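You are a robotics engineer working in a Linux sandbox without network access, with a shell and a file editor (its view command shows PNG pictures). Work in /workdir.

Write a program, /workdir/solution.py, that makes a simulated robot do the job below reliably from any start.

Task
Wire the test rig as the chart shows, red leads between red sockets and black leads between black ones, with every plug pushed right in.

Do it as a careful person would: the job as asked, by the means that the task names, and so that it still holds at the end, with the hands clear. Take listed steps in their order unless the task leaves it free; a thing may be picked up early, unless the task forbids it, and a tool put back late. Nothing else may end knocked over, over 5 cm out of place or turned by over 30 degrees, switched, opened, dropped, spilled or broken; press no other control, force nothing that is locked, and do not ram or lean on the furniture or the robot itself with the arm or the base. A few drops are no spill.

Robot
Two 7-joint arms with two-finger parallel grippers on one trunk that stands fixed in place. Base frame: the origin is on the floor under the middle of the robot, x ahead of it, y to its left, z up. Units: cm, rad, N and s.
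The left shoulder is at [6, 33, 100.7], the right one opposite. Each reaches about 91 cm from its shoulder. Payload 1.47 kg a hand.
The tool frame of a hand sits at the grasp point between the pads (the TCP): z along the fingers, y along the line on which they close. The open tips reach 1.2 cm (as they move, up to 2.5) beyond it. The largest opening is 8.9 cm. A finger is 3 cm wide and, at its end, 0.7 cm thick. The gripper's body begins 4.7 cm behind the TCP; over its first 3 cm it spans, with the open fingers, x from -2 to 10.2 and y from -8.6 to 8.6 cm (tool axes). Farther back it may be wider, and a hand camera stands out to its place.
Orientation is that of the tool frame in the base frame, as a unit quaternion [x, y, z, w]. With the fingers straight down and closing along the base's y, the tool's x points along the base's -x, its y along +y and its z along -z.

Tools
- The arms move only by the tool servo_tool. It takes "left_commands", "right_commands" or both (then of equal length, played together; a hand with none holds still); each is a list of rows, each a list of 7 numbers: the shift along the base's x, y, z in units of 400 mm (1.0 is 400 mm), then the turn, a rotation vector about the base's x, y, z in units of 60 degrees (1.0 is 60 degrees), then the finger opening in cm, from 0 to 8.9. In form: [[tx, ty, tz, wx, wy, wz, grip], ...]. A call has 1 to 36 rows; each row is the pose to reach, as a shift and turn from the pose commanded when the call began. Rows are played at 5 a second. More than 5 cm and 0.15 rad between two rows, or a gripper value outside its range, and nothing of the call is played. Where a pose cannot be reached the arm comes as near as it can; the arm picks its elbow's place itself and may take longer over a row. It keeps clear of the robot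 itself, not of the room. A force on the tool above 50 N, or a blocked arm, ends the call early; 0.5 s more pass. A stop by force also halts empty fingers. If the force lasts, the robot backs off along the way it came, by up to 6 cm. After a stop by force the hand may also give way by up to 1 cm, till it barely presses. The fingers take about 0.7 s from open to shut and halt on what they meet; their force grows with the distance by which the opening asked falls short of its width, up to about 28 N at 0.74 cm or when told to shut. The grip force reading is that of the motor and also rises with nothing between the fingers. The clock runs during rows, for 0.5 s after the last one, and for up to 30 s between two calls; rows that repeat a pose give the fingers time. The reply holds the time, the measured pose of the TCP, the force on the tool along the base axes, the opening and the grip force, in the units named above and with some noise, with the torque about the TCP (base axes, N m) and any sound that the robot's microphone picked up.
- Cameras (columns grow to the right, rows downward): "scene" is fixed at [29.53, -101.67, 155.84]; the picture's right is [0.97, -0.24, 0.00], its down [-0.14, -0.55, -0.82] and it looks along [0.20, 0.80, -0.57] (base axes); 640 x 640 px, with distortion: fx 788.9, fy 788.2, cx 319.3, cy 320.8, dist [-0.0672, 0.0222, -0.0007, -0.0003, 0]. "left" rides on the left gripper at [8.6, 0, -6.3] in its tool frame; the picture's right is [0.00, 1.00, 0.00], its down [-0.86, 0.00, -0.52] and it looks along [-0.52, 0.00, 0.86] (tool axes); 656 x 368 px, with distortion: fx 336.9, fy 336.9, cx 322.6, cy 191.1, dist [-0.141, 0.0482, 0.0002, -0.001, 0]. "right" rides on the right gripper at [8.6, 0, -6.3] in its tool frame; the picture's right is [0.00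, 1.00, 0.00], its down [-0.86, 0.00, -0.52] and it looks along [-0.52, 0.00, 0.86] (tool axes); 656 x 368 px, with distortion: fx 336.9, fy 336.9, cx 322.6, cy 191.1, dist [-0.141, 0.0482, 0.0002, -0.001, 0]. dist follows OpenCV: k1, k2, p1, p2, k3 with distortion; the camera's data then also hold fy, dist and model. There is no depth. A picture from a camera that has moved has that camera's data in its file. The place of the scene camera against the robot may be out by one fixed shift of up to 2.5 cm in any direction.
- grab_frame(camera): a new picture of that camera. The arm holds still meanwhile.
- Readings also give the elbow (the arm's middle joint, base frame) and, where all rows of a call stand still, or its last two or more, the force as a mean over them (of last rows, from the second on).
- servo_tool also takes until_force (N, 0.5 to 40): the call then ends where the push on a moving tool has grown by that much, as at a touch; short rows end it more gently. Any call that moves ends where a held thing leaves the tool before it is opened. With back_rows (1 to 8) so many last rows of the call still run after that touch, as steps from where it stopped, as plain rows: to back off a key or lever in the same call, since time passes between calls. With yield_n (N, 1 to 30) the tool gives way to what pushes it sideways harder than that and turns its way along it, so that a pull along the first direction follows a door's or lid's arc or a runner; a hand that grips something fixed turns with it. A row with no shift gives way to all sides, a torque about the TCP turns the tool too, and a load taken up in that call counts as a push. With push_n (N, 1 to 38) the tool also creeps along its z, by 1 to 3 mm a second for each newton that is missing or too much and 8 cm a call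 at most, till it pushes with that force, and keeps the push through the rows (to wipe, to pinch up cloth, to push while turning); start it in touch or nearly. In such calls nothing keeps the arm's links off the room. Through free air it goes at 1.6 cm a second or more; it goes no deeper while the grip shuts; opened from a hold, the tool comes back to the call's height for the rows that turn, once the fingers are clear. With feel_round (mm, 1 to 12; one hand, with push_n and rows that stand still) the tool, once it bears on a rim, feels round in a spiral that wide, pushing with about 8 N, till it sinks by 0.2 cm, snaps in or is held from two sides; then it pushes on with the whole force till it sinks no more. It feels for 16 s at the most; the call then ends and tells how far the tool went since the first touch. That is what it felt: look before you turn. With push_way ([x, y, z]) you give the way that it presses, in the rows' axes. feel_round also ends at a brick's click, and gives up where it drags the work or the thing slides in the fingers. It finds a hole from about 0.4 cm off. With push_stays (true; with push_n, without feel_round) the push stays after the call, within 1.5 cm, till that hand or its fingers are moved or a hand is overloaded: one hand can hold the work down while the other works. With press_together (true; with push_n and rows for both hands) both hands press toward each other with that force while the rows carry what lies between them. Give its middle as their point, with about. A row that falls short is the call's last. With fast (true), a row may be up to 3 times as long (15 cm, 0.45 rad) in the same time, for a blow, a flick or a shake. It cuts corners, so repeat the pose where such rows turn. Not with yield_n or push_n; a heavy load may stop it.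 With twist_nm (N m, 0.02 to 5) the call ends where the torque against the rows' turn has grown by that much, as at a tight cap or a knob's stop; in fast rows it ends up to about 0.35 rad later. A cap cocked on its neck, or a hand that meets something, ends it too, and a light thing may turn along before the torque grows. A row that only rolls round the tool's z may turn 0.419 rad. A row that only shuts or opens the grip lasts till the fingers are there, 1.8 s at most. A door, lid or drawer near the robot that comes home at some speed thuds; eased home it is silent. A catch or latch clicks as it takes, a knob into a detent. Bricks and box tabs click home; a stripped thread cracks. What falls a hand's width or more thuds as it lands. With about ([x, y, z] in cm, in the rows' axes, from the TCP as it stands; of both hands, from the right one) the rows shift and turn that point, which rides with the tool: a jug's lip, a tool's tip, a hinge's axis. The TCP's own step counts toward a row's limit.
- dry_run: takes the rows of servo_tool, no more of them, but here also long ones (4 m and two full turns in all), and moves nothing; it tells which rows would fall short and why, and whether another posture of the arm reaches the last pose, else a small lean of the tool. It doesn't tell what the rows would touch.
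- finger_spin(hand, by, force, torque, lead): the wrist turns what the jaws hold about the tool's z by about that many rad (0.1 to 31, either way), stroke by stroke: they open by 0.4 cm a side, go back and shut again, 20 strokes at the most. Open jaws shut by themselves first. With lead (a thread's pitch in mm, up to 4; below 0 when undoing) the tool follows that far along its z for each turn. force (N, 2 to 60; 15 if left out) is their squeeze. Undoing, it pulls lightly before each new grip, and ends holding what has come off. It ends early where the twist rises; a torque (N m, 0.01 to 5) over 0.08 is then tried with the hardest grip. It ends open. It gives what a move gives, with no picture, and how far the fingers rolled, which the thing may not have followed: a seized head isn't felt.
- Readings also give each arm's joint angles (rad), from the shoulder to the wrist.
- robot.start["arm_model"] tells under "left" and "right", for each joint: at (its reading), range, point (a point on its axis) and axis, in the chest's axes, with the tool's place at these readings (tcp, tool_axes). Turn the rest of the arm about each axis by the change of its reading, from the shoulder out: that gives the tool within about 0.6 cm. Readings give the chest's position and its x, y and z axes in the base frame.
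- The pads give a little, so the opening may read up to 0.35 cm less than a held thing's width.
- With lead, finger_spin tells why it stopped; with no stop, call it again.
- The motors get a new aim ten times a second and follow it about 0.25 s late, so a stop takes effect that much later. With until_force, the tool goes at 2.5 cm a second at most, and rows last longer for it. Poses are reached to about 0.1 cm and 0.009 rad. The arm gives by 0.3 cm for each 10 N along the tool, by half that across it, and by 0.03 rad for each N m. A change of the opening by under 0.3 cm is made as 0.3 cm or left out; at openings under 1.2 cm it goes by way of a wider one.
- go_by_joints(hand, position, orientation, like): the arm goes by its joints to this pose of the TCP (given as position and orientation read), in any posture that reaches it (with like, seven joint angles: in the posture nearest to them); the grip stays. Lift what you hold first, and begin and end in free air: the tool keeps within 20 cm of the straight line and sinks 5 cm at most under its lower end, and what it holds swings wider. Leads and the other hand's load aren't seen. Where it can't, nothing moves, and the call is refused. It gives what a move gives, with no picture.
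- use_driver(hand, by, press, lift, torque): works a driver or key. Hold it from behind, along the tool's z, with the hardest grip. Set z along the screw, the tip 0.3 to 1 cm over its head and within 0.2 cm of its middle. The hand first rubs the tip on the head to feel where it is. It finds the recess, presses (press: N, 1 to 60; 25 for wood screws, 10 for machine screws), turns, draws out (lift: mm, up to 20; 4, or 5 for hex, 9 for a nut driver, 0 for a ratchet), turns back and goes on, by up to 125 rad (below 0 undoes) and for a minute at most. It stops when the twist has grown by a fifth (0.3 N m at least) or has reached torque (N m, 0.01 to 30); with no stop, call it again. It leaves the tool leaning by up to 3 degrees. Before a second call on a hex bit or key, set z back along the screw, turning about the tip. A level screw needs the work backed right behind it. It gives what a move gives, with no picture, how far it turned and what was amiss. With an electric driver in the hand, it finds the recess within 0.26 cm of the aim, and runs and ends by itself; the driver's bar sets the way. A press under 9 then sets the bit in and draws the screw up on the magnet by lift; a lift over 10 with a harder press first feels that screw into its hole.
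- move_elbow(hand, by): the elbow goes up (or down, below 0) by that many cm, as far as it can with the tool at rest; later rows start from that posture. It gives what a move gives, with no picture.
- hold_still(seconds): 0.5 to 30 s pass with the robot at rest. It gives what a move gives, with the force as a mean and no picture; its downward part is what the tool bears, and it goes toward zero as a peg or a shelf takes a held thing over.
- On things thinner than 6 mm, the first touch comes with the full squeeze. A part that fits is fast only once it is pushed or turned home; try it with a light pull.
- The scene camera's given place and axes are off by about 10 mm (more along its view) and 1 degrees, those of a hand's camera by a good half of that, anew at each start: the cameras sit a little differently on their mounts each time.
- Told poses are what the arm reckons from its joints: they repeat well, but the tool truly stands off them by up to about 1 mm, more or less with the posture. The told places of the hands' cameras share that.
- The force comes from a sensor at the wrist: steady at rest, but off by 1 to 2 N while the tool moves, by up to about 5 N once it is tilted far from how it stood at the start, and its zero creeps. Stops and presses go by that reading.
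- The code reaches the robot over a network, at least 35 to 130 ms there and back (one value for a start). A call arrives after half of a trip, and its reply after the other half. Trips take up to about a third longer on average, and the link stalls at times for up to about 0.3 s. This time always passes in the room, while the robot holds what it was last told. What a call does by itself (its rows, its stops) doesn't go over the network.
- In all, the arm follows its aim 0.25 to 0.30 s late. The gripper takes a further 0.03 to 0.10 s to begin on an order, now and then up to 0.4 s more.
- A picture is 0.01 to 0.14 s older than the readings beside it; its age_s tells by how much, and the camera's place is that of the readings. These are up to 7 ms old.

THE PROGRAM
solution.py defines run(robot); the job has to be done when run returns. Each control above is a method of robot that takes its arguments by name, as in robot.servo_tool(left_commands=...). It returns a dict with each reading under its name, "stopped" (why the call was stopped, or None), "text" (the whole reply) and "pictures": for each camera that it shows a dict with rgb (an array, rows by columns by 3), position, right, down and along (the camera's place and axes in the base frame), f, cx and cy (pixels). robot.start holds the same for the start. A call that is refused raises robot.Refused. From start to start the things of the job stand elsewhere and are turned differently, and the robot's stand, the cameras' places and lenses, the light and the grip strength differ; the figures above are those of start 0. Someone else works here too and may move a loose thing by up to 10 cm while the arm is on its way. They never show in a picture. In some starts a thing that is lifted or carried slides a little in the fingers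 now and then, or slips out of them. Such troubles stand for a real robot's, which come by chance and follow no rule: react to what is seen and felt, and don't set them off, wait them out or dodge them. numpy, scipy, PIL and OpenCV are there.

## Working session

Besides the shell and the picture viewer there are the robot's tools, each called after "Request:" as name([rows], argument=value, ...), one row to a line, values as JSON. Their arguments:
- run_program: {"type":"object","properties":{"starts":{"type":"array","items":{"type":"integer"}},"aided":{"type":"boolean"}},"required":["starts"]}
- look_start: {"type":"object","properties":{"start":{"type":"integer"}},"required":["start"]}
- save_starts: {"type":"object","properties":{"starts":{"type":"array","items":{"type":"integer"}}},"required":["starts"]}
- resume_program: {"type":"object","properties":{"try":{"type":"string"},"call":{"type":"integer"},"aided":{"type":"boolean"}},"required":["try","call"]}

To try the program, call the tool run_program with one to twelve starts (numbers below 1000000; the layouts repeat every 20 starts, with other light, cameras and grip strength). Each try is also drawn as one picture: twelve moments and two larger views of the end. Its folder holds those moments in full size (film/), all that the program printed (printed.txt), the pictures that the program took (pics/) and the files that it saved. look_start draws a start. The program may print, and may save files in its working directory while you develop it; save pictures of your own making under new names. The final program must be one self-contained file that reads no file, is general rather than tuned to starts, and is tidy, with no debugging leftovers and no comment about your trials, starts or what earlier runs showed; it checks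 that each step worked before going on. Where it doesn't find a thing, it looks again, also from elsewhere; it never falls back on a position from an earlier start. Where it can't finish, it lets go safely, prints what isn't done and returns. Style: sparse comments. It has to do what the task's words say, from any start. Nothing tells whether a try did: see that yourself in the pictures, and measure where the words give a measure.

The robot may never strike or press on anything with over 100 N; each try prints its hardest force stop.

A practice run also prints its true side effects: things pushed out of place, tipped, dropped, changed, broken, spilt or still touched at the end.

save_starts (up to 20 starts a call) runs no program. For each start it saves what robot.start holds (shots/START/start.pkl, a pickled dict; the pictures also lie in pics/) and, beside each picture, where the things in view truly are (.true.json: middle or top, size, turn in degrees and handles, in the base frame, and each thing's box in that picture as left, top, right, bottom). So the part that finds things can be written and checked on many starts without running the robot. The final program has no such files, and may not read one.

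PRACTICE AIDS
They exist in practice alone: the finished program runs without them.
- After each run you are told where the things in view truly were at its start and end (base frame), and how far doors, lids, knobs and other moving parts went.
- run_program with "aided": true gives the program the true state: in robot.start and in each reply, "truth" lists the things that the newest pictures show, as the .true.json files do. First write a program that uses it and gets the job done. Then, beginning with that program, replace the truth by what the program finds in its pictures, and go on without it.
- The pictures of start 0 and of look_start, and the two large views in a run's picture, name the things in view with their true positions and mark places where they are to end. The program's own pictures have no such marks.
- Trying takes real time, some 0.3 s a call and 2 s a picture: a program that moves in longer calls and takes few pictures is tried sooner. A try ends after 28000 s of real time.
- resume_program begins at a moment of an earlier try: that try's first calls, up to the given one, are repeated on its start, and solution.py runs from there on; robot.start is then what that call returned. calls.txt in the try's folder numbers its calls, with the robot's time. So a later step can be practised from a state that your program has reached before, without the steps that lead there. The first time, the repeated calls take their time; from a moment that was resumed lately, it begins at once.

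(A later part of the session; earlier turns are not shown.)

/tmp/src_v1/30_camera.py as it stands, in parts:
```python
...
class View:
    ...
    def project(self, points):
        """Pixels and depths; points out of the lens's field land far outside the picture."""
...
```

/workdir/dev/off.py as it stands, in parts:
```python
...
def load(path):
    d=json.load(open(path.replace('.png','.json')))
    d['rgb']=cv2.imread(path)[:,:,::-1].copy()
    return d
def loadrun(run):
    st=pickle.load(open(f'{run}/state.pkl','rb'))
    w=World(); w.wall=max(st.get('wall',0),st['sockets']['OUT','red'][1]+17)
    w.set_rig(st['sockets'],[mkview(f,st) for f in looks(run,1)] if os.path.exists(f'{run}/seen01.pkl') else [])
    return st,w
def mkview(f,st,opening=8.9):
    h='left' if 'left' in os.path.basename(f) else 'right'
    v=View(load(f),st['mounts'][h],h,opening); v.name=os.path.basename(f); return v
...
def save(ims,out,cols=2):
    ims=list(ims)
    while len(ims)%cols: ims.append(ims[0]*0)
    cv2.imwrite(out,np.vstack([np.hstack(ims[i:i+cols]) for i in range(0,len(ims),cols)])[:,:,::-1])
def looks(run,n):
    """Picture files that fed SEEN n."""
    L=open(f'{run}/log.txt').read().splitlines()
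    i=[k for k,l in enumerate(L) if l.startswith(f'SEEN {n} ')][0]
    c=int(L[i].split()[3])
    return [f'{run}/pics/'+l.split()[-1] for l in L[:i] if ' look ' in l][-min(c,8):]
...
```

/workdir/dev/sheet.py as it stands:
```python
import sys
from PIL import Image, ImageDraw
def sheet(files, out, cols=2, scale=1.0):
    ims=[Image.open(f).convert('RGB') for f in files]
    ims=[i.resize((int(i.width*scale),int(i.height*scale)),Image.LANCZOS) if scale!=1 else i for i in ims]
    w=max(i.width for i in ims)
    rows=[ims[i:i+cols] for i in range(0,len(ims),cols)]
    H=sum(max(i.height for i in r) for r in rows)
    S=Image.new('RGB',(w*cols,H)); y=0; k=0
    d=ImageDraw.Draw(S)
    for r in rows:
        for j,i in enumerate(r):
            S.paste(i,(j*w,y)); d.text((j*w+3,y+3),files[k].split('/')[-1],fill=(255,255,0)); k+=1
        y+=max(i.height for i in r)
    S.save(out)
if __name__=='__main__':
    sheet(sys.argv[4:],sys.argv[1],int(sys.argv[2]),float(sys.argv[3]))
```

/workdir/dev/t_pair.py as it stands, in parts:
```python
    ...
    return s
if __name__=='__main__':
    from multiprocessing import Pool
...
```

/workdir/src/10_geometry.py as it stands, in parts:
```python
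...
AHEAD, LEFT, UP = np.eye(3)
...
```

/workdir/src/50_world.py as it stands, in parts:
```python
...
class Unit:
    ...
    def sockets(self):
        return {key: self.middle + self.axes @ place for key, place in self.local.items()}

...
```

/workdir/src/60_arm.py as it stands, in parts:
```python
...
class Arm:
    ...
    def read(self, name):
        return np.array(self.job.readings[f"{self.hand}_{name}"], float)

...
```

```bash
cd /workdir && grep -h -o "heard:[^']*" runs/016_start*/log.txt | sort | uniq -c; for s in 101 103 104 107 108 113 100 106; do echo $s; grep -n "heard" runs/016_start$s/log.txt | grep -v "push_n" | sed 's/ real[0-9]*//; s/ q\[[^]]*\]//' | cut -c1-260; done
```

```text
    142 heard: snap
      1 heard: thud
101
103
157:  #94 servo right n8 {'until_force': 5.0} t227.9 p[52.39, 7.91, 87.43] F[0.6, -0.5, -0.2] w0.0  stopped in row 3 (right hand): the held thing left the tool; the commanded pose is now the measured one ['heard: thud']
104
107
108
113
100
106
```

```bash
cd /workdir && cat runs/016_start103/printed.txt | head; grep -n "" runs/016_start103/calls.txt | sed -n '640,655p' | cut -c1-200; ls runs/016_start103/film
```

```text
snaps 12 troubles 7
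640:640 1490.5 s servo_tool
641:641 1495.1 s servo_tool
642:642 1496.9 s servo_tool
643:643 1498.7 s servo_tool
644:644 1499.8 s servo_tool
645:645 1499.9 s grab_frame
646:646 1501.2 s servo_tool
647:647 1501.3 s grab_frame
648:648 1505.5 s servo_tool
649:649 1509.0 s servo_tool
650:650 1509.9 s servo_tool
651:651 1511.6 s servo_tool
652:652 1513.7 s servo_tool
653:653 1519.2 s servo_tool
654:654 1520.6 s servo_tool
655:655 1522.9 s servo_tool
00_0s.png
01_65s.png
02_105s.png
03_169s.png
04_254s.png
05_361s.png
06_527s.png
07_762s.png
08_1047s.png
09_1224s.png
10_1458s.png
11_1713s.png
```

```bash
cd /workdir && cat dev/off.py | head -70; cat src/30_camera.py; sed -n 1,202p src/55_leads.py
```

```text
import glob,pickle,time,json,sys,os
for f in sorted(glob.glob('/workdir/src/*.py')): exec(compile(open(f).read(),f,'exec'))
def dev(*a): pass
np.set_printoptions(precision=2,suppress=True,linewidth=200)
def load(path):
    d=json.load(open(path.replace('.png','.json')))
    d['rgb']=cv2.imread(path)[:,:,::-1].copy()
    return d
def loadrun(run):
    st=pickle.load(open(f'{run}/state.pkl','rb'))
    w=World(); w.wall=max(st.get('wall',0),st['sockets']['OUT','red'][1]+17)
    w.set_rig(st['sockets'],[mkview(f,st) for f in looks(run,1)] if os.path.exists(f'{run}/seen01.pkl') else [])
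    return st,w
def mkview(f,st,opening=8.9):
    h='left' if 'left' in os.path.basename(f) else 'right'
    v=View(load(f),st['mounts'][h],h,opening); v.name=os.path.basename(f); return v
def draw(v,plugs=(),paths=(),w=None):
    im=v.rgb.copy()
    P=lambda x:np.clip(v.project(np.array(x))[0],-2000,2000).round().astype(np.int32)
    for k,p in enumerate(paths):
        if p is not None and len(p):
            uv=P(p); uv=uv[uv[:,0]>-900]
            if len(uv): cv2.polylines(im,[uv],False,[(0,255,255),(0,255,0),(255,0,255),(255,255,0),(80,120,255),(255,160,0)][k%6],1)
    for p in plugs:
        a=P([p.centre-p.axis*1.35,p.centre+p.axis*1.35,p.tip])
        if (a>-900).all():
            cv2.line(im,tuple(a[0]),tuple(a[1]),(0,255,0),1); cv2.circle(im,tuple(a[2]),3,(0,0,255),1)
            cv2.putText(im,'%.2f'%p.score,tuple(a[2]+4),0,0.35,(255,255,255))
    if w:
        for m,ax,lo,hi in [(b.middle,b.axes,b.low,b.high) for b in w.units]:
            for z in (0,lo[2]):
                uv=P(m+np.array([[lo[0],lo[1],z],[hi[0],lo[1],z],[hi[0],hi[1],z],[lo[0],hi[1],z]])@ax.T)
                for q in uv: cv2.circle(im,tuple(q),2,(0,255,255),-1)
    cv2.putText(im,getattr(v,'name',''),(3,12),0,0.4,(255,255,0))
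    return im
def save(ims,out,cols=2):
    ims=list(ims)
    while len(ims)%cols: ims.append(ims[0]*0)
    cv2.imwrite(out,np.vstack([np.hstack(ims[i:i+cols]) for i in range(0,len(ims),cols)])[:,:,::-1])
def looks(run,n):
    """Picture files that fed SEEN n."""
    L=open(f'{run}/log.txt').read().splitlines()
    i=[k for k,l in enumerate(L) if l.startswith(f'SEEN {n} ')][0]
    c=int(L[i].split()[3])
    return [f'{run}/pics/'+l.split()[-1] for l in L[:i] if ' look ' in l][-min(c,8):]
class _Fake:
    class Refused(Exception): pass
    def __init__(s,S): s.start=pickle.load(open(f'/workdir/shots/{S%20}/start.pkl','rb'))
def setq(job,h,q):
    a=job.arms[h]; p,R=(x[0] for x in a.kin.forward(q)[:2])
    job.readings.update({f'{h}_joint angles':q,f'{h}_position':p,f'{h}_orientation':Rotation.from_matrix(R).as_quat()})
def offjob(run,n):
    """A job in the state of SEEN n of a run."""
    S=int(run.split('start')[-1]); job=Job(_Fake(S)); st,w=loadrun(run)
    job.world.__dict__.update(w.__dict__); w=job.world
    d=pickle.load(open(f'{run}/seen{n:02d}.pkl','rb'))
    if 'sockets' in d:
        w.wall=st['wall']
        for b in w.units:
            pl=np.array([d['sockets'][k] for k in b.local]); side=pl[0]-pl[-1]; b.put(pl.mean(0),np.arctan2(-side[0],side[1])); w.sockets.update(b.sockets())
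    for h in HANDS: setq(job,h,d['q'][h]); job.arms[h].parked=d['parked'][h]; job.arms[h].mount[:]=st['mounts'][h]
    for c,L in d['leads'].items():
        by={}
        for e in L:
            p=Plug(c,e['centre'],e['axis'],e['score']); job.leads[c].loose.append(p); by[e.get('id')]=p
            if e['port']: job.leads[c].seat(p,e['port'])
            p.cord=e['cord']
        for e in L:
            if 'id' in e: by[e['id']].mate=by.get(e['mate']); by[e['id']].surety=3
    w.arches=np.concatenate([np.zeros((0,3))]+[p.cord for p in job.plugs() if p.port and p.cord is not None])
# ---------------------------------------------------------------- pictures

class View:
    """One picture. `mount` is the camera's correction (shift, turn), shared by all its pictures."""

    def __init__(self, picture, mount, hand, opening):
        self.rgb = np.ascontiguousarray(picture["rgb"])
        self.told_p = np.array(picture["position"], float)
        self.told_R = frame(np.array(picture["along"], float), np.array(picture["right"], float))
        self.focal = np.array([picture["f"], picture.get("fy", picture["f"])], float)
        self.centre = np.array([picture["cx"], picture["cy"]], float)
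        self.dist = np.array(picture.get("dist", np.zeros(5)), float)
        self.mount, self.hand = mount, hand
        self.place(mount)
        self.free = 1 - self.finger_mask(opening).astype(np.float32)

    def finger_mask(self, opening):
        mask = np.zeros(self.rgb.shape[:2], np.uint8)
        tip = FINGER_TIP - 1.3 * (opening / WIDE) ** 3
        sections = ((tip + 0.15, 0.8), (tip - 0.6, 1.4), (tip - 5, 1.9))
        for side in (-1, 1):
            corners = np.array([[x, side * (opening / 2 + y), z] for x in (-1.65, 0, 1.65)
                                for z, thick in sections for y in (-0.15, thick)])
            uv = self.project((corners - CAMERA_PLACE) @ CAMERA_AXES @ self.told_R.T + self.told_p)[0]
            cv2.fillConvexPoly(mask, cv2.convexHull(uv[uv[:, 0] > -900].astype(np.int32)), 1)
        return mask

    def place(self, mount):
        self.p = self.told_p + self.told_R @ mount[:3]
        self.R = self.told_R @ turn(mount[3:])

    def project(self, points):
        """Pixels and depths; points out of the lens's field land far outside the picture."""
        c = (points - self.p) @ self.R
        depth = np.maximum(c[..., 2], 1e-3)
        x, y = c[..., 0] / depth, c[..., 1] / depth
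        r2 = x * x + y * y
        k1, k2, p1, p2, k3 = self.dist
        gain = 1 + r2 * (k1 + r2 * (k2 + r2 * k3))
        uv = np.stack([x * gain + 2 * p1 * x * y + p2 * (r2 + 2 * x * x),
                       y * gain + p1 * (r2 + 2 * y * y) + 2 * p2 * x * y], -1) * self.focal + self.centre
        return np.where((r2 < 2.5)[..., None], uv, -999.0), depth

    def rays(self, uv):
        K = np.array([[self.focal[0], 0, self.centre[0]], [0, self.focal[1], self.centre[1]], [0, 0, 1]])
        xy = cv2.undistortPointsIter(np.asarray(uv, float).reshape(-1, 1, 2), K, self.dist, None, None,
                                     (cv2.TERM_CRITERIA_COUNT, 20, 0)).reshape(-1, 2)
        return unit(np.c_[xy, np.ones(len(xy))] @ self.R.T)

    def at_height(self, uv, z):
        rays = self.rays(uv)
        return self.p + rays * ((z - self.p[2]) / rays[:, 2:])

    def inside(self, uv, border=2):
        h, w = self.rgb.shape[:2]
        return (uv > border).all(-1) & (uv[..., 0] < w - 1 - border) & (uv[..., 1] < h - 1 - border)

    def sample(self, image, points):
        return lookup(image, self.project(points)[0])


def lookup(image, uv):
    """Bilinear samples of an image; zero outside it."""
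    flat = uv.reshape(-1, 2).astype(np.float32)
    width = 1024
    padded = np.zeros((-(-max(len(flat), 1) // width) * width, 2), np.float32)
    padded[:len(flat)] = flat
    out = cv2.remap(image, padded.reshape(-1, width, 2), None, cv2.INTER_LINEAR)
    return out.reshape((-1,) + image.shape[2:])[:len(flat)].reshape(uv.shape[:-1] + image.shape[2:])


def level_grid(x0, x1, y0, y1, z, cell):
    x, y = np.meshgrid(np.arange(x0, x1, cell), np.arange(y0, y1, cell), indexing="ij")
    return np.stack([x, y, np.full(x.shape, float(z))], -1)


def triangulate(origins, rays):
    M = np.eye(3) - rays[:, :, None] * rays[:, None, :]
    return np.linalg.solve(M.sum(0) + 1e-9 * np.eye(3), (M @ origins[..., None]).sum(0)[:, 0])


def redness(rgb):
    return (rgb[..., 0] - np.maximum(rgb[..., 1], rgb[..., 2])) / (rgb[..., 0] + rgb[..., 1] + 12)


# ---------------------------------------------------------------- plugs and leads

CORD_LENGTH, CORD_STEP = 40.0, 0.8


class Plug:
    def __init__(self, colour, centre, axis, score=1.0):
        self.colour, self.centre, self.axis, self.score = colour, centre, axis, score
        self.port, self.mate, self.surety, self.cord, self.under = None, None, 0.0, None, set()

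    @property
    def tail(self):
        return self.centre - self.axis * (BARREL_L / 2 + SLEEVE_L)

    @property
    def tip(self):
        return self.centre + self.axis * (BARREL_L / 2 + PIN_L)


def disc(radius):
    size = 2 * int(round(radius)) + 1
    return cv2.getStructuringElement(cv2.MORPH_ELLIPSE, (size, size))


def add_maps(view, world):
    """How red, black and golden each pixel is, and where each colour could be told at all."""
    if hasattr(view, "cord_map"):
        return
    rgb = cv2.GaussianBlur(view.rgb.astype(np.float32), (0, 0), 0.7)
    scale = view.scale = view.focal[0] * abs(view.R[2, 2]) ** 0.5 / (view.p[2] - world.bench - 1)
    tint = redness(rgb)
    red = np.clip((tint - np.clip(np.median(tint), 0, 0.12) - 0.08) / 0.24, 0, 1)
    level = np.log(rgb.max(-1) + 10)
    around = cv2.morphologyEx(cv2.GaussianBlur(level, (0, 0), 1), cv2.MORPH_CLOSE, disc(1.5 * scale))
    not_red = 1 - np.clip(2 * red, 0, 1)
    black = np.clip((around - level - 0.15) / 0.6, 0, 1) * not_red
    matt = cv2.morphologyEx(level, cv2.MORPH_OPEN, disc(max(1, 0.17 * scale)))
    solid = np.clip((around - matt - 0.2) / 0.45, 0, 1) * not_red
    yellow = (rgb[..., 1] - rgb[..., 2]) / (rgb[..., 1] + rgb[..., 2] + 16)
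    gold = np.clip((yellow - cv2.morphologyEx(yellow, cv2.MORPH_OPEN, disc(0.6 * scale)) - 0.03) / 0.12, 0, 1)
    lit = np.clip((around - np.percentile(around, 60) + 1.15) / 0.3, 0, 1).astype(np.float32)
    lit = cv2.erode(lit, disc(0.15 * scale))
    view.cord_map = {"red": cv2.GaussianBlur(red, (0, 0), 0.09 * scale),
                     "black": cv2.GaussianBlur(black, (0, 0), 0.09 * scale)}
    view.plug_map = {"red": cv2.GaussianBlur(np.clip(1.3 * red, 0, 1), (0, 0), 0.07 * scale),
                     "black": cv2.GaussianBlur(solid, (0, 0), 0.07 * scale)}
    view.thick_map = {c: cv2.GaussianBlur(view.plug_map[c], (0, 0), 0.45 * scale) for c in COLOURS}
    view.gold_map = cv2.GaussianBlur(gold * not_red, (0, 0), 0.08 * scale)
    clear = 1 - cv2.dilate(world.dark_sides(view), disc(0.2 * scale)).astype(np.float32)
    view.open_map = {"red": view.free, "black": view.free * clear * np.maximum(lit, np.clip(2 * black, 0, 1))}


def visibility(view, world, colour, points):
    return view.sample(view.open_map[colour], points) * ~world.hidden(view.p, points)


def plug_fit(view, colour, centres, axes, band):
    """How well plugs at these poses explain the picture, about 1 at best."""
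    ray = unit(centres - view.p)
    slant = np.abs((ray * axes).sum(-1, keepdims=True))
    side = unit(np.cross(ray, axes))
    along = np.cross(side, ray)
    upright = np.sqrt(1 - np.minimum(slant, 1) ** 2)
    half = BARREL_L / 2 * upright
    end = half + 0.75 * BARREL_R * slant
    one = np.ones_like(half)

    def mean(image, u, w):
        return view.sample(image, centres[:, None] + u[..., None] * along[:, None]
                           + (w * one)[..., None] * side[:, None]).mean(1)

    image = view.plug_map[colour]
    flank_u, flank_w = half * np.repeat([-0.85, -0.4, 0, 0.4, 0.85], 2), np.tile([-1, 1], 5)
    flanks = mean(image, flank_u, flank_w * (BARREL_R - band)) - mean(image, flank_u, flank_w * (BARREL_R + band))
    nose_w, back_w = np.array([-0.4, 0.4]), np.array([-0.5, 0.5])
    nose = mean(image, np.tile(end - band, 2), nose_w) - mean(image, np.tile(end + band, 2), nose_w * 1.15)
    back = mean(image, np.tile(band - end, 2), back_w) - mean(image, np.tile(-end - band, 2), back_w * 1.2)
    sleeve = mean(image, -half - upright * np.array([0.5, 1.0, 1.5]), np.zeros(3))
    pin_u = half + upright * np.array([0.5, 0.8, 1.1, 1.4])
    pin = mean(view.gold_map, pin_u, np.zeros(4)) - 0.4 * mean(image, pin_u, np.zeros(4))
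    return 0.45 * flanks + 0.15 * nose + 0.1 * back + 0.12 * sleeve + 0.25 * pin


def fit_plug(views, world, colour, centre, axis=None, reach=0.5):
    """The plug that best explains the views near a place; None if too few of them see it."""
    ring = centre + np.r_[np.zeros((1, 3)), 1.2 * np.eye(3)[:2], -1.2 * np.eye(3)[:2]]
    weights = np.array([visibility(view, world, colour, ring).mean() ** 2 * view.scale ** 0.5 for view in views])
    order = [i for i in np.argsort(-weights)[:5] if weights[i] > 0.3 * views[i].scale ** 0.5]
    if len(order) < 2:
        return None
    random = np.random.default_rng(1)

    def score(C, A, band):
        fits = np.array([plug_fit(views[i], colour, C, A, band) for i in order])
        sunk = np.maximum(world.bench + 0.5 - C[:, 2] + 1.2 * np.abs(A[:, 2]), 0)
        return weights[order] @ fits / weights[order].sum() - 0.3 * sunk - 0.02 * np.abs(A[:, 2])

    count = 700
    C = centre + random.normal(size=(count, 3)) * reach * [0.6, 0.6, 0.5]
    A = unit(random.normal(size=(count, 3)) * [1, 1, 0.6] if axis is None
             else axis + 0.25 * random.normal(size=(count, 3)))
    for spread, band in ((0.3, 0.3), (0.22, 0.28), (0.16, 0.25), (0.12, 0.22), (0.08, 0.2), (0.05, 0.2), (0.035, 0.2)):
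        best = np.argsort(-score(C, A, band))[:24 if spread > 0.1 else 10]
        pick = np.r_[best, random.choice(best, 240)]
        noise = random.normal(size=(2, len(pick), 3)) * (np.arange(len(pick)) >= len(best))[:, None]
        C, A = C[pick] + spread * noise[0], unit(A[pick] + 0.7 * spread * noise[1])
    scores = score(C, A, 0.2)
    best = np.argsort(-scores)[:20]
    best = best[A[best] @ A[best[0]] > 0.9]
    return Plug(colour, C[best].mean(0), unit(A[best].mean(0)), float(scores.max()))


def find_plugs(views, world, colour):
    """Loose plugs of one colour, the clearest first."""
    row = np.array(list(world.sockets.values()))
    heights = world.bench + np.arange(0.6, 13, 0.3)
    seeds = []
    for view in views:
        thick = view.thick_map[colour] * view.open_map[colour]
        peaks = np.argwhere((thick > 0.52) & (thick == ndimage.maximum_filter(thick, int(1.5 * view.scale))))
        if not len(peaks):
            continue
        rays = view.rays(peaks[:, ::-1])
        rays = rays[rays[:, 2] < -0.4]
        points = view.p + rays[:, None] * ((heights - view.p[2]) / rays[:, 2:])[..., None]
        others = [v for v in views if v is not view]
        seen = np.array([visibility(v, world, colour, points) for v in others])
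        value = np.array([v.sample(v.thick_map[colour], points) for v in others])
        agree = (seen * value).sum(0) / (seen.sum(0) + 0.25) - 0.004 * (heights - world.bench)
        x, y, gap = points[..., 0], points[..., 1], world.rig_distance(points)
        agree[(gap < 0.35) | ((gap > 9) & (heights > world.bench + 4)) | (y > world.wall - 1)
              | (y < row[:, 1].min() - 16) | (x > world.chart_x - 2) | (x < world.front - 7)] = 0
        seeds += [(agree[i].max(), points[i, agree[i].argmax()]) for i in range(len(points))]
    tried, plugs = [], []
    for strength, place in sorted(seeds, key=lambda seed: -seed[0]):
        near_socket = (norm((row - place)[:, :2]) < 1.1) & (place[2] - row[:, 2] < 0.5)
        seated = any(segment_distance(place, s, s + 3.5 * UP) < 1.3 for s in world.plugged)
        if strength < 0.42 or near_socket.any() or seated or any(norm(place - p) < 1.1 for p in tried):
            continue
        tried.append(place)
        plug = fit_plug(views, world, colour, place)
        if plug and plug.score > 0.5 and not any(norm(plug.centre - s - 1.4 * UP) < 1.3 for s in world.plugged):
            plugs.append(plug)
    kept = []
    for plug in sorted(plugs, key=lambda p: -p.score):
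        if all(segment_distance(plug.centre, k.tail, k.tip) > 1.05 for k in kept):
            kept.append(plug)
    return kept


def trace(views, world, start, ends, width=160):
    """Follow the cord from a plug. Returns the best (score, path) to each end reached, and the best open path."""
    colour, shortest = start.colour, CORD_LENGTH - (9 if start.port else 4)
    cone = np.array([(0, 0)] + [(a, b + a * 9) for a in (0.11, 0.25, 0.45, 0.8)
                                for b in np.arange(8) * np.pi / 4])
    bend, spin = cone.T
    paths, heads, totals = start.tail[None, None], -start.axis[None], np.zeros(1)
    arrivals, open_best = {}, (-np.inf, None)
    for n in range(1, int((CORD_LENGTH + 3.5) / CORD_STEP) + 1):
        u, v = across(heads)
        ways = (heads[:, None] * np.cos(bend)[:, None] + np.sin(bend)[:, None]
                * (u[:, None] * np.cos(spin)[:, None] + v[:, None] * np.sin(spin)[:, None]))
        points = paths[:, -1, None] + CORD_STEP * ways
        seen = np.array([visibility(view, world, colour, points) for view in views])
        value = np.array([view.sample(view.cord_map[colour], points) for view in views])
        gain = ((seen * value).sum(0) + 0.1) / (seen.sum(0) + 0.3) - 0.45
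        buried = np.maximum(0.12 - np.minimum(points[..., 2] - world.bench + 3 * (points[..., 0] < world.front),
                                              world.rig_distance(points)), 0)
        # A cord turns in a tight hairpin over a seated plug.
        stiffness = np.full((len(paths), 1), 1.6)
        for place in world.plugged:
            stiffness[norm(paths[:, -1] - place - 6.5 * UP) < 3.5] = 0.5
        score = totals[:, None] + gain - stiffness * bend ** 2 - 2 * buried - 0.5 * (points[..., 2] > world.bench + 19)
        order = np.argsort(-score.ravel())[:8 * width]
        parent, child = np.divmod(order, len(cone))
        points, ways, score = points[parent, child], ways[parent, child], score[parent, child]
        if n > 4:
            earlier = paths[parent, :-3]
            gaps = norm(earlier - points[:, None])
            nearest = gaps.argmin(1)
            tangent = unit(paths[parent, nearest + 1] - paths[parent, nearest])
            score = score - 0.9 * (gaps.min(1) < 0.55) * (np.abs((tangent * ways).sum(1)) > 0.85)
        order = np.argsort(-score)
        cells = np.c_[np.round(points[order] / [0.25, 0.25, 0.35]), np.round(ways[order] * 2.5)]
        order = order[np.sort(np.unique(cells, axis=0, return_index=True)[1])]
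        # No one place may fill the beam, or a fork's other branch is lost.
        zone = np.unique(np.round(points[order] / 2.0), axis=0, return_inverse=True)[1].ravel()
        rank = np.array([np.cumsum(zone == z) * (zone == z) for z in range(zone.max() + 1)]).sum(0)
        order = order[rank <= 28][:width]
        paths = np.concatenate([paths[parent[order]], points[order, None]], 1)
        heads, totals = ways[order], score[order]
        if totals[0] > open_best[0]:
            open_best = (totals[0], paths[0])
        if n * CORD_STEP >= shortest:
            for end in ends:
                miss = norm(paths[:, -1] - end.tail)
                fit = np.where((miss < 1.1) & (heads @ end.axis > 0.5), totals / n - 0.02 * miss, -np.inf)
                if fit.max() > arrivals.get(end, (-np.inf,))[0]:
                    arrivals[end] = (float(fit.max()), paths[fit.argmax()])
    return arrivals, open_best[1]
```

```bash
cd /workdir && export OMP_NUM_THREADS=1 OPENBLAS_NUM_THREADS=1 && cat > /tmp/z1.py <<'E'
exec(open('dev/off.py').read())
def crop(v,c,half=2.6,size=200,marks=()):
    uv,d=v.project(np.array(c)); r=half*v.focal[0]/d
    M=np.array([[size/2/r,0,size/2-uv[0]*size/2/r],[0,size/2/r,size/2-uv[1]*size/2/r]])
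    im=cv2.warpAffine(v.rgb,M,(size,size),flags=cv2.INTER_CUBIC)
    for m in marks:
        q=(v.project(np.array(m))[0]@M[:,:2].T+M[:,2]).round().astype(int)
        for x in q: cv2.circle(im,tuple(x),0,(0,255,0),-1)
    cv2.putText(im,v.name,(2,10),0,0.35,(255,255,0))
    return im
if __name__=='__main__':
    run=sys.argv[1]; key=(sys.argv[2],sys.argv[3]); st,w=loadrun(run)
    ims=[]
    a=np.linspace(0,6.28,16)
    for n in map(int,sys.argv[4:]):
        for f in looks(run,n):
            v=mkview(f,st); s=w.sockets[key]
            ring=lambda z,r:s+np.c_[r*np.cos(a),r*np.sin(a),a*0+z]
            ims.append(crop(v,s+1.6*UP,marks=[ring(2.8,.65)]))
    save(ims,'v/z.png',4)
E
python3 /tmp/z1.py runs/016_start103 IN black 21 22 23 24 25
```

```text
(no output)
```

View /workdir/v/z.png

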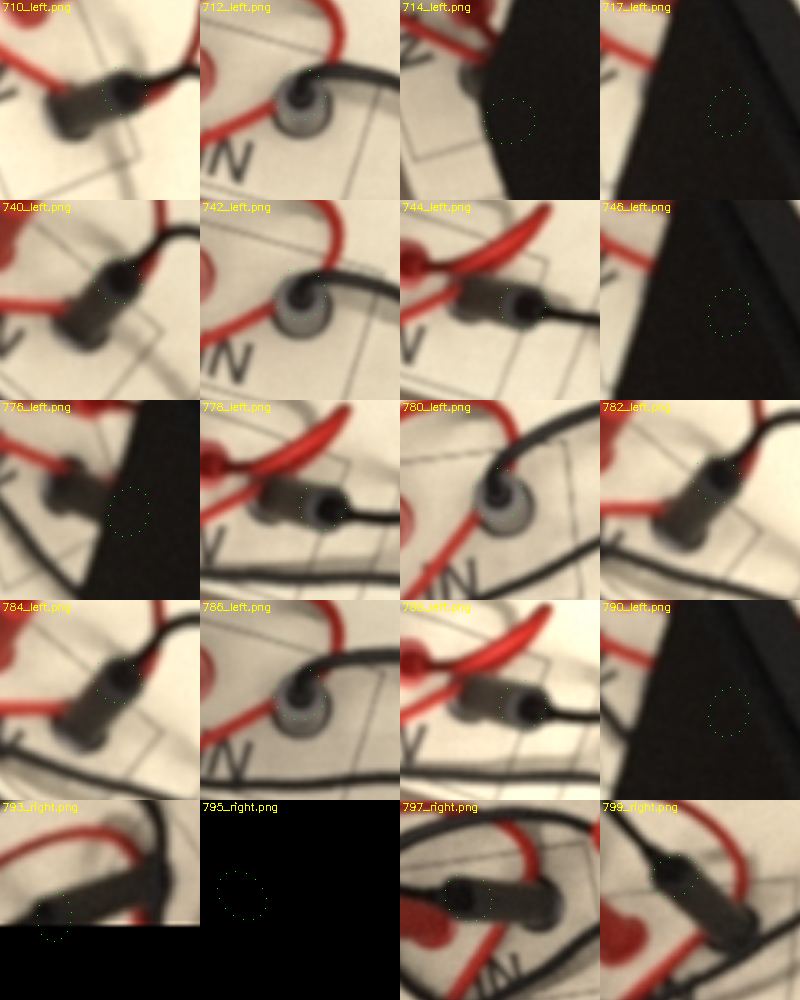

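```bash
cd /workdir && cat > dev/e20.py <<'E'
import numpy as np
def run(robot):
    h='left'
    def show(tag,r):
        print(tag,'p',r[h+'_position'],'F',r[h+'_contact_force'],'w',r[h+'_gripper_width'],(r.get('stopped') or '')[:60],[l for l in r['text'].splitlines() if l.startswith('heard')])
        p=np.array(r[h+'_position'])
        g=robot.grab_frame(camera=h)
        for t in g['truth']:
            m=t.get('middle') or t.get('top')
            if 'plug' in str(t.get('name')) and np.hypot(m[0]-p[0],m[1]-p[1])<9: print('     ',{k:v for k,v in t.items() if k!='box'})
    show('start',robot.start)
    def go(dz,grip,n=1,**k): return robot.servo_tool(left_commands=[[0,0,dz/40*(i+1)/n,0,0,0,grip] for i in range(n)],**k)
    show('open',go(0,1.9))
    show('wait',robot.hold_still(seconds=3))
    show('up',go(0.4,1.9))
    show('shut',go(0,0))
    show('push',go(0,0,8,push_n=25,push_way=[0,0,-1]))
    show('open',go(0,1.9))
E
cp dev/e20.py solution.py
```

```text
(no output)
```

Request:
resume_program(try="016_start103", call=649, aided=true)

```text
start 103: the program crashed; ended at 1509 s after 1 calls; force stops 0; side effects: rig black lead1 b is still touched; picture: runs/017_start103/film.png
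truly, at the start (base frame, cm): red test lead middle [45.4, 32.0, 74.4]; red banana plug middle [40.1, 43.7, 74.6], turned 16.0 degrees; red banana plug middle [44.6, 44.4, 74.7], turned -1.0 degrees; black test lead middle [48.0, 36.1, 74.3]; black banana plug middle [49.0, 48.7, 74.6], turned 166.0 degrees; black banana plug middle [53.0, 47.6, 74.6], turned 167.0 degrees; red test lead middle [48.2, 5.8, 74.3]; red banana plug middle [48.1, 18.4, 74.6], turned 130.0 degrees; red banana plug middle [52.2, 17.8, 74.6], turned 169.0 degrees; black test lead middle [36.5, 1.5, 74.1]; black banana plug middle [41.6, 13.1, 74.6], turned -34.0 degrees; black banana plug middle [45.1, 10.8, 74.6], turned -34.0 degrees; red test lead middle [42.6, -32.0, 74.3]; red banana plug middle [39.6, -19.8, 74.6], turned 133.0 degrees; red banana plug middle [43.7, -19.5, 74.6], turned -177.0 degrees; black test lead middle [47.5, -22.7, 74.3]
truly, at the end (base frame, cm): red test lead middle [60.9, 26.4, 82.4]; red banana plug middle [63.4, 36.0, 81.3], turned 111.0 degrees; red banana plug middle [59.4, 22.9, 80.8], turned 55.0 degrees; black test lead middle [56.0, 17.6, 78.2]; black banana plug middle [51.2, 33.5, 74.7], turned 14.0 degrees; black banana plug middle [59.8, 19.5, 80.9], turned 14.0 degrees; red test lead middle [59.4, 1.0, 82.5]; red banana plug middle [61.4, -9.1, 82.8], turned 28.0 degrees; red banana plug middle [60.4, 14.0, 80.8], turned -25.0 degrees; black test lead middle [59.3, -3.6, 84.1]; black banana plug middle [60.8, 10.6, 80.8], turned 86.0 degrees; black banana plug middle [61.0, -12.4, 82.8], turned 24.0 degrees; red test lead middle [58.9, -10.6, 83.2]; red banana plug middle [60.1, -22.5, 82.8], turned -59.0 degrees; red banana plug middle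 [61.4, 5.0, 80.8], turned -89.0 degrees; black test lead middle [59.1, -13.0, 85.3]
start p [57.7, 18.24, 82.15] F [0.6, -0.3, 2.8] w 1.24 stopped in row 8 (left hand): it sank and bears again, or is ['heard: snap']
Traceback (most recent call last):
  File "solution.py", line 11, in run
    show('start',robot.start)
    ~~~~^^^^^^^^^^^^^^^^^^^^^
  File "solution.py", line 10, in show
    if 'plug' in str(t.get('name')) and np.hypot(m[0]-p[0],m[1]-p[1])<9: print('     ',{k:v for k,v in t.items() if k!='box'})
                                                 ~^^^
TypeError: 'NoneType' object is not subscriptable
```

```bash
cd /workdir && ls shots/0/pics | head; python3 -c "
import json,glob
f=sorted(glob.glob('shots/0/pics/*.true.json'))[0]
d=json.load(open(f)); print(type(d)); L=d if isinstance(d,list) else d.get('things',d)
for t in (L if isinstance(L,list) else L.items()):
    if 'plug' in str(t): print(t); break
"
```

```text
000_left.json
000_left.png
000_left.true.json
000_right.json
000_right.png
000_right.true.json
000_scene.json
000_scene.png
000_scene.true.json
<class 'dict'>
{'name': 'red banana plug', 'centre': [46.3, 27.7, 74.6], 'size': [1.3, 1.3, 5.5], 'yaw': -156.0, 'tilt': 90, 'foot_top_z': [74.0, 75.3], 'box': [324, 73, 381, 101]}
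```

```bash
cd /workdir && sed -i "s/m=t.get('middle') or t.get('top')/m=t.get('centre') or [0,0,0]/" dev/e20.py && cp dev/e20.py solution.py
```

```text
(no output)
```

Request:
resume_program(try="016_start103", call=649, aided=true)

```text
start 103: the program ran to its end; ended at 1520 s after 13 calls; force stops 0; side effects: none; picture: runs/018_start103/film.png
truly, at the start (base frame, cm): red test lead middle [45.4, 32.0, 74.4]; red banana plug middle [40.1, 43.7, 74.6], turned 16.0 degrees; red banana plug middle [44.6, 44.4, 74.7], turned -1.0 degrees; black test lead middle [48.0, 36.1, 74.3]; black banana plug middle [49.0, 48.7, 74.6], turned 166.0 degrees; black banana plug middle [53.0, 47.6, 74.6], turned 167.0 degrees; red test lead middle [48.2, 5.8, 74.3]; red banana plug middle [48.1, 18.4, 74.6], turned 130.0 degrees; red banana plug middle [52.2, 17.8, 74.6], turned 169.0 degrees; black test lead middle [36.5, 1.5, 74.1]; black banana plug middle [41.6, 13.1, 74.6], turned -34.0 degrees; black banana plug middle [45.1, 10.8, 74.6], turned -34.0 degrees; red test lead middle [42.6, -32.0, 74.3]; red banana plug middle [39.6, -19.8, 74.6], turned 133.0 degrees; red banana plug middle [43.7, -19.5, 74.6], turned -177.0 degrees; black test lead middle [47.5, -22.7, 74.3]
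truly, at the end (base frame, cm): red test lead middle [60.9, 26.4, 82.4]; red banana plug middle [63.4, 36.0, 81.3], turned 111.0 degrees; red banana plug middle [59.4, 22.9, 80.8], turned 55.0 degrees; black test lead middle [55.9, 17.6, 78.2]; black banana plug middle [51.3, 33.4, 74.7], turned 14.0 degrees; black banana plug middle [59.8, 19.5, 81.1], turned 12.0 degrees; red test lead middle [59.4, 1.0, 82.5]; red banana plug middle [61.4, -9.1, 82.8], turned 28.0 degrees; red banana plug middle [60.4, 14.0, 80.8], turned -25.0 degrees; black test lead middle [59.3, -3.6, 84.1]; black banana plug middle [60.8, 10.6, 80.8], turned 86.0 degrees; black banana plug middle [61.0, -12.4, 82.8], turned 24.0 degrees; red test lead middle [58.9, -10.6, 83.2]; red banana plug middle [60.1, -22.5, 82.8], turned -59.0 degrees; red banana plug middle [61.4, 5.0, 80.8], turned -89.0 degrees; black test lead middle [59.1, -13.0, 85.3]
2, 18.26, 82.48] F [0.3, 0.3, -0.2] w 1.92  []
      {'name': 'red banana plug', 'centre': [59.4, 22.9, 80.8], 'size': [1.3, 1.3, 5.5], 'yaw': 55.0, 'tilt': 0, 'foot_top_z': [78.0, 83.6]}
      {'name': 'black banana plug', 'centre': [59.8, 19.5, 80.9], 'size': [1.3, 1.3, 5.5], 'yaw': 14.0, 'tilt': 1, 'foot_top_z': [78.1, 83.7]}
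      {'name': 'red banana plug', 'centre': [60.4, 14.0, 80.8], 'size': [1.3, 1.3, 5.5], 'yaw': -25.0, 'tilt': 0, 'foot_top_z': [78.0, 83.6]}
      {'name': 'black banana plug', 'centre': [60.8, 10.6, 80.8], 'size': [1.3, 1.3, 5.5], 'yaw': 86.0, 'tilt': 0, 'foot_top_z': [78.0, 83.6]}
shut p [57.77, 18.25, 82.63] F [-1.6, 0.1, 4.4] w 1.24  []
      {'name': 'red banana plug', 'centre': [59.4, 22.9, 80.8], 'size': [1.3, 1.3, 5.5], 'yaw': 55.0, 'tilt': 0, 'foot_top_z': [78.0, 83.6]}
      {'name': 'black banana plug', 'centre': [59.8, 19.5, 81.1], 'size': [1.3, 1.3, 5.5], 'yaw': 13.0, 'tilt': 1, 'foot_top_z': [78.3, 83.8]}
      {'name': 'red banana plug', 'centre': [60.4, 14.0, 80.8], 'size': [1.3, 1.3, 5.5], 'yaw': -25.0, 'tilt': 0, 'foot_top_z': [78.0, 83.6]}
      {'name': 'black banana plug', 'centre': [60.8, 10.6, 80.8], 'size': [1.3, 1.3, 5.5], 'yaw': 86.0, 'tilt': 0, 'foot_top_z': [78.0, 83.6]}
push p [57.88, 18.35, 82.44] F [-7.3, 0.5, 24.7] w 1.24  []
      {'name': 'red banana plug', 'centre': [59.4, 22.9, 80.8], 'size': [1.3, 1.3, 5.5], 'yaw': 55.0, 'tilt': 0, 'foot_top_z': [78.0, 83.6]}
      {'name': 'black banana plug', 'centre': [59.8, 19.6, 81.0], 'size': [1.3, 1.3, 5.5], 'yaw': 12.0, 'tilt': 1, 'foot_top_z': [78.2, 83.8]}
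      {'name': 'red banana plug', 'centre': [60.4, 14.0, 80.8], 'size': [1.3, 1.3, 5.5], 'yaw': -25.0, 'tilt': 0, 'foot_top_z': [78.0, 83.6]}
      {'name': 'black banana plug', 'centre': [60.8, 10.6, 80.8], 'size': [1.3, 1.3, 5.5], 'yaw': 86.0, 'tilt': 0, 'foot_top_z': [78.0, 83.6]}
open p [57.87, 18.37, 82.5] F [0.1, 0.3, -0.3] w 1.89  []
      {'name': 'red banana plug', 'centre': [59.4, 22.9, 80.8], 'size': [1.3, 1.3, 5.5], 'yaw': 55.0, 'tilt': 0, 'foot_top_z': [78.0, 83.6]}
      {'name': 'black banana plug', 'centre': [59.8, 19.5, 81.1], 'size': [1.3, 1.3, 5.5], 'yaw': 12.0, 'tilt': 1, 'foot_top_z': [78.4, 83.9]}
      {'name': 'red banana plug', 'centre': [60.4, 14.0, 80.8], 'size': [1.3, 1.3, 5.5], 'yaw': -25.0, 'tilt': 0, 'foot_top_z': [78.0, 83.6]}
      {'name': 'black banana plug', 'centre': [60.8, 10.6, 80.8], 'size': [1.3, 1.3, 5.5], 'yaw': 86.0, 'tilt': 0, 'foot_top_z': [78.1, 83.6]}
```

```bash
cd /workdir && grep -v "red banana\|60.8, 10.6" runs/018_start103/printed.txt | cut -c1-220
```

```text
start p [57.7, 18.24, 82.15] F [0.6, -0.3, 2.8] w 1.24 stopped in row 8 (left hand): it sank and bears again, or is ['heard: snap']
      {'name': 'black banana plug', 'centre': [59.8, 19.5, 80.9], 'size': [1.3, 1.3, 5.5], 'yaw': 14.0, 'tilt': 1, 'foot_top_z': [78.1, 83.6]}
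open p [57.72, 18.26, 82.02] F [0.4, 0.4, -0.1] w 1.92  []
      {'name': 'black banana plug', 'centre': [59.8, 19.5, 80.9], 'size': [1.3, 1.3, 5.5], 'yaw': 13.0, 'tilt': 1, 'foot_top_z': [78.1, 83.7]}
wait p [57.72, 18.25, 82.03] F [0.3, 0.3, -0.1] w 1.92  []
      {'name': 'black banana plug', 'centre': [59.8, 19.5, 80.9], 'size': [1.3, 1.3, 5.5], 'yaw': 13.0, 'tilt': 1, 'foot_top_z': [78.1, 83.7]}
up p [57.72, 18.26, 82.48] F [0.3, 0.3, -0.2] w 1.92  []
      {'name': 'black banana plug', 'centre': [59.8, 19.5, 80.9], 'size': [1.3, 1.3, 5.5], 'yaw': 14.0, 'tilt': 1, 'foot_top_z': [78.1, 83.7]}
shut p [57.77, 18.25, 82.63] F [-1.6, 0.1, 4.4] w 1.24  []
      {'name': 'black banana plug', 'centre': [59.8, 19.5, 81.1], 'size': [1.3, 1.3, 5.5], 'yaw': 13.0, 'tilt': 1, 'foot_top_z': [78.3, 83.8]}
push p [57.88, 18.35, 82.44] F [-7.3, 0.5, 24.7] w 1.24  []
      {'name': 'black banana plug', 'centre': [59.8, 19.6, 81.0], 'size': [1.3, 1.3, 5.5], 'yaw': 12.0, 'tilt': 1, 'foot_top_z': [78.2, 83.8]}
open p [57.87, 18.37, 82.5] F [0.1, 0.3, -0.3] w 1.89  []
      {'name': 'black banana plug', 'centre': [59.8, 19.5, 81.1], 'size': [1.3, 1.3, 5.5], 'yaw': 12.0, 'tilt': 1, 'foot_top_z': [78.4, 83.9]}
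```

```bash
cd /workdir && ls runs/018_start103/pics | tr '\n' ' '; python3 dev/sheet.py v/z.png 2 1 runs/016_start103/pics/701_left.png $(ls runs/018_start103/pics/*left.png | sed -n '1p;5p;7p')
```

```text
706_left.json 706_left.png 708_left.json 708_left.png 710_left.json 710_left.png 712_left.json 712_left.png 714_left.json 714_left.png 716_left.json 716_left.png 718_left.json 718_left.png 
```

View /workdir/v/z.png

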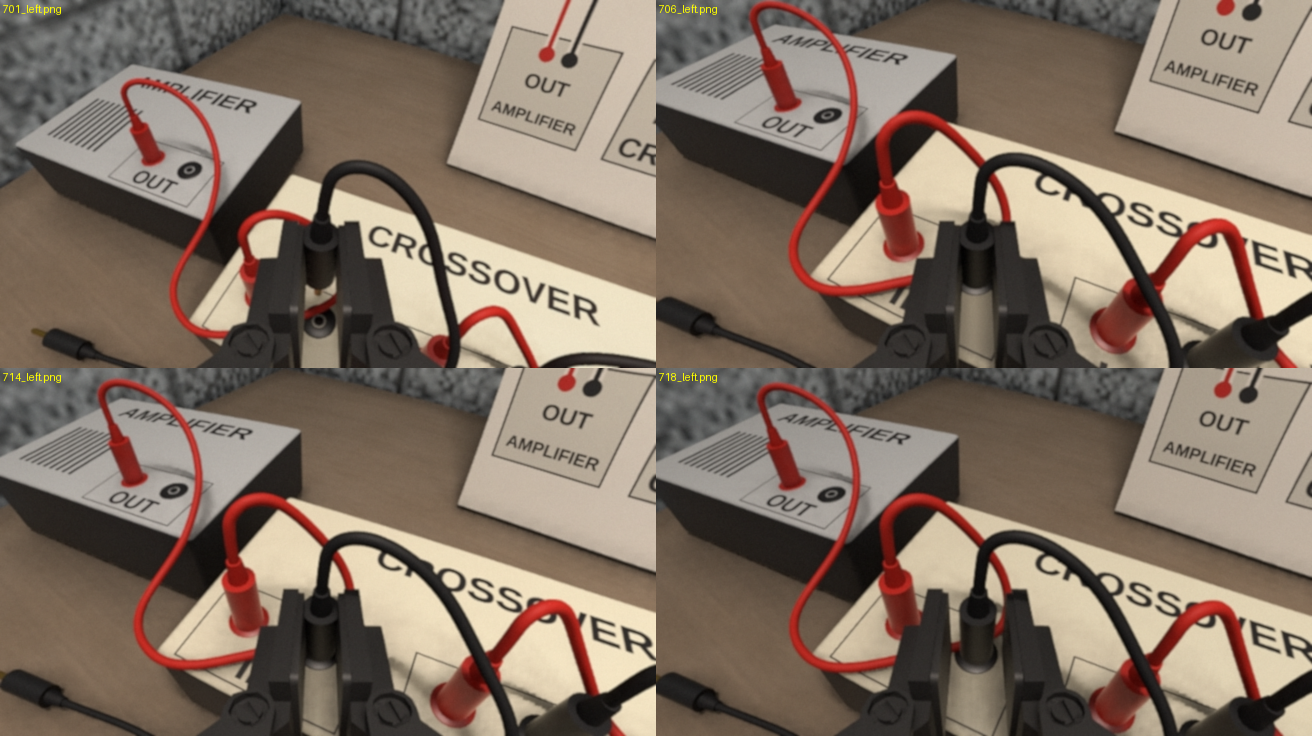

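```bash
cd /workdir && cat > /tmp/z2.py <<'E'
import re
exec(open('/tmp/z1.py').read().split("if __name__")[0])
def insertions(run):
    """(key, [(look file, held line, pushes)])"""
    L=open(f'{run}/log.txt').read().splitlines(); out=[]; key=None
    for i,l in enumerate(L):
        if l.startswith('PLAN'): key=(l.split()[1],'red' if l.split()[2][0]=='r' else 'black')
        if ' look ' in l: f=l.split()[-1]
        if l.startswith('HELD'): held=(f,l)
        if l.startswith('FIRST'): out.append([key,held[0],held[1],l,[]])
        if l.startswith('PUSHED'): out[-1][4].append(l[7:])
    return out
if __name__=='__main__':
    ims=[]
    for s,key in ((101,('WOOFER','red')),(104,('IN','black')),(107,('OUT','red')),(108,('OUT','black')),(113,('WOOFER','red'))):
        run=f'runs/016_start{s}'; st,w=loadrun(run)
        I=[x for x in insertions(run) if x[0]==key]
        row=[]
        for x in ([I[0],I[-1]] if len(I)>1 else I*2):
            v=mkview(f'{run}/pics/{x[1]}',st,1.3); v.name=f'{s} {x[1]}'
            row+=[crop(v,w.sockets[key],7,300),crop(v,w.sockets[key],2,300)]
        print(s,key,[(x[2].split()[-1],x[4]) for x in I]); ims+=row
    save(ims,'v/z.png',4)
E
python3 /tmp/z2.py
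```

```text
101 ('WOOFER', 'red') [('0.52', ['1.79 False', '1.97 False', '2.72 False']), ('0.54', ['1.64 False']), ('0.95', ['1.33 False', '1.90 True'])]
104 ('IN', 'black') [('0.6', ['1.58 False', '1.74 False', '2.69 True'])]
107 ('OUT', 'red') [('0.97', ['1.51 False', '1.66 False', '2.79 True'])]
108 ('OUT', 'black') [('1.0', ['1.67 True'])]
113 ('WOOFER', 'red') [('0.48', ['1.65 False', '1.86 False', '2.15 False']), ('0.3', ['2.14 False', '2.29 False', '2.76 False']), ('0.11', ['2.65 True'])]
```

View /workdir/v/z.png

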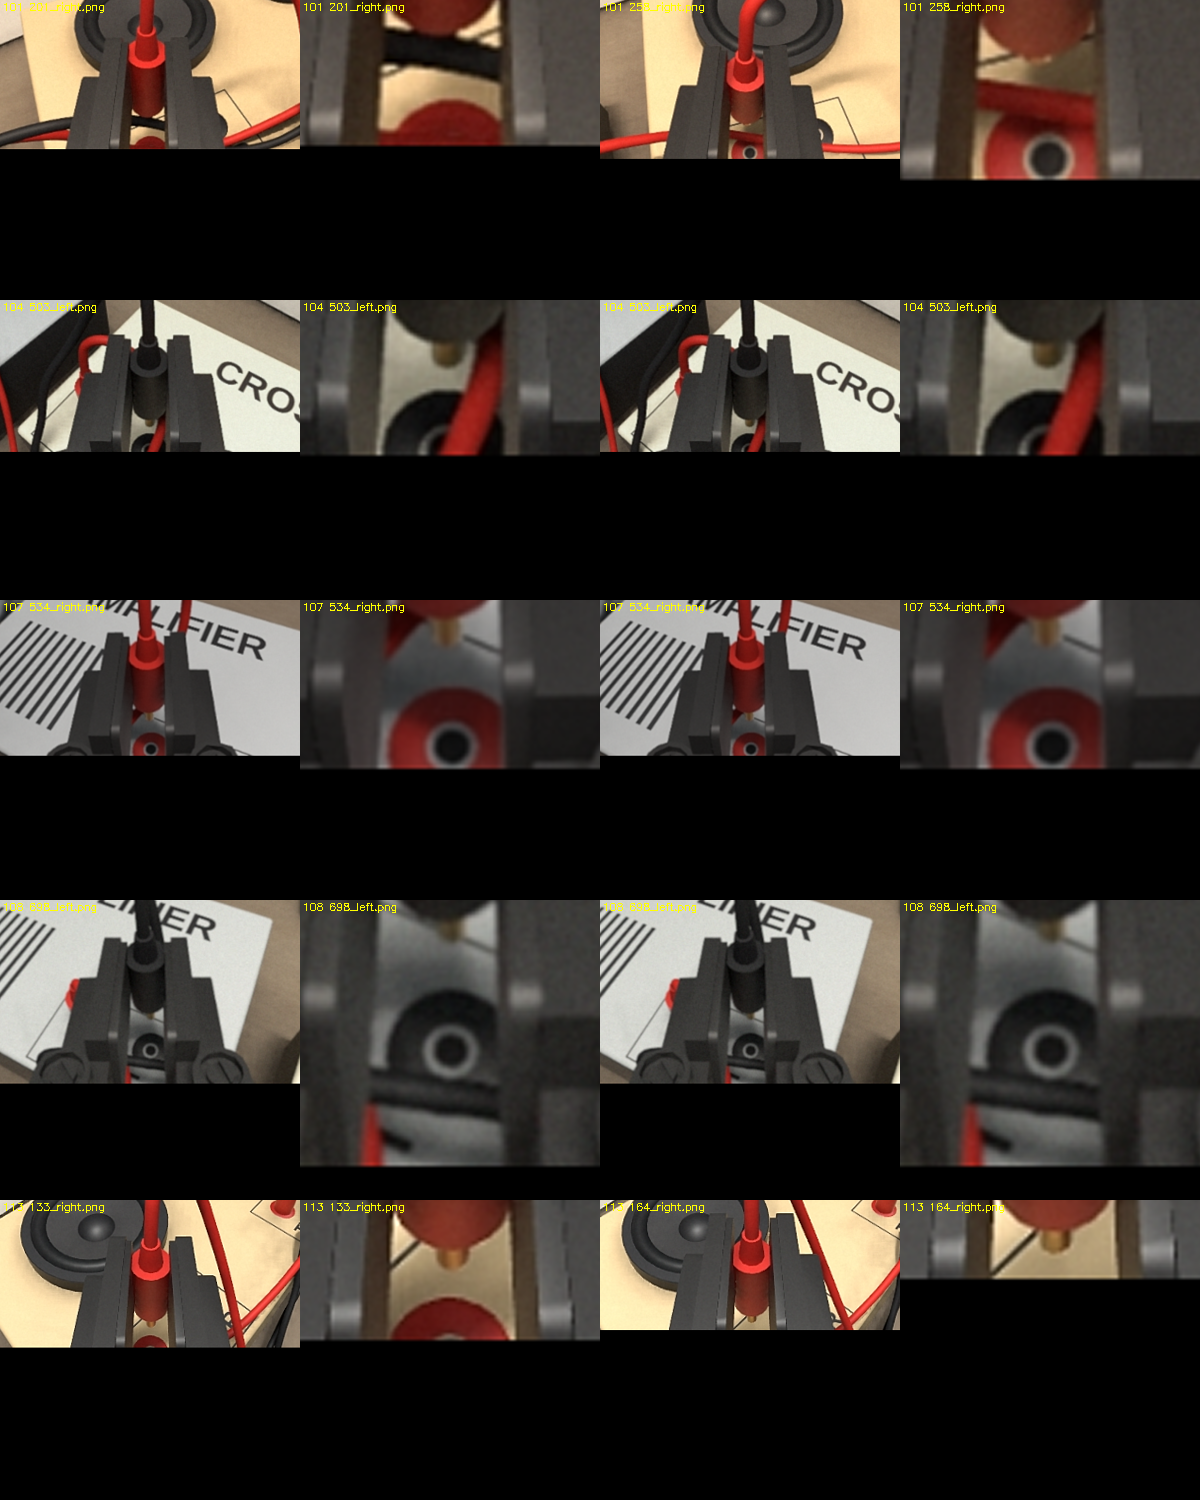

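```bash
cd /workdir && cat > dev/e21.py <<'E'
import numpy as np
def run(robot):
    s=robot.start
    h='left' if 1.1<s['left_gripper_width']<1.4 else 'right'
    def go(dz,grip=0,n=1,**k): return robot.servo_tool(**{h+'_commands':[[0,0,dz/40*(i+1)/n,0,0,0,grip] for i in range(n)]},**k)
    def show(tag,r):
        print(tag,r[h+'_position'],r[h+'_contact_force'],r[h+'_moment'],'SNAP' if 'heard' in r['text'] else '',(r['stopped'] or '')[:30])
        return r[h+'_contact_force'][2]
    def truth():
        g=robot.grab_frame(camera=h); p=g[h+'_position']
        L=[t for t in g['truth'] if 'plug' in t['name']]
        t=min(L,key=lambda t:np.hypot(t['centre'][0]-p[0],t['centre'][1]-p[1]))
        print('   ',t['centre'],t['foot_top_z'],t['tilt'])
    F=show('0',s); c=0
    for i in range(45):
        d=0.15 if F<6 else 0.04; c+=d
        F=show('%.2f'%c,go(-d))
        if F>25: break
    truth()
    for i in range(12):
        c-=0.07; F=show('%.2f'%c,go(0.07))
        if F<-9: break
    truth()
E
cp dev/e21.py solution.py; grep -n -B1 "^FIRST" runs/016_start103/log.txt | grep "#" | awk '{print $2}' | tr '\n' ' '
```

```text
#39 #174 #211 #226 #231 #286 #320 #381 #412 #450 #540 #575 #610 #648 #712 
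```

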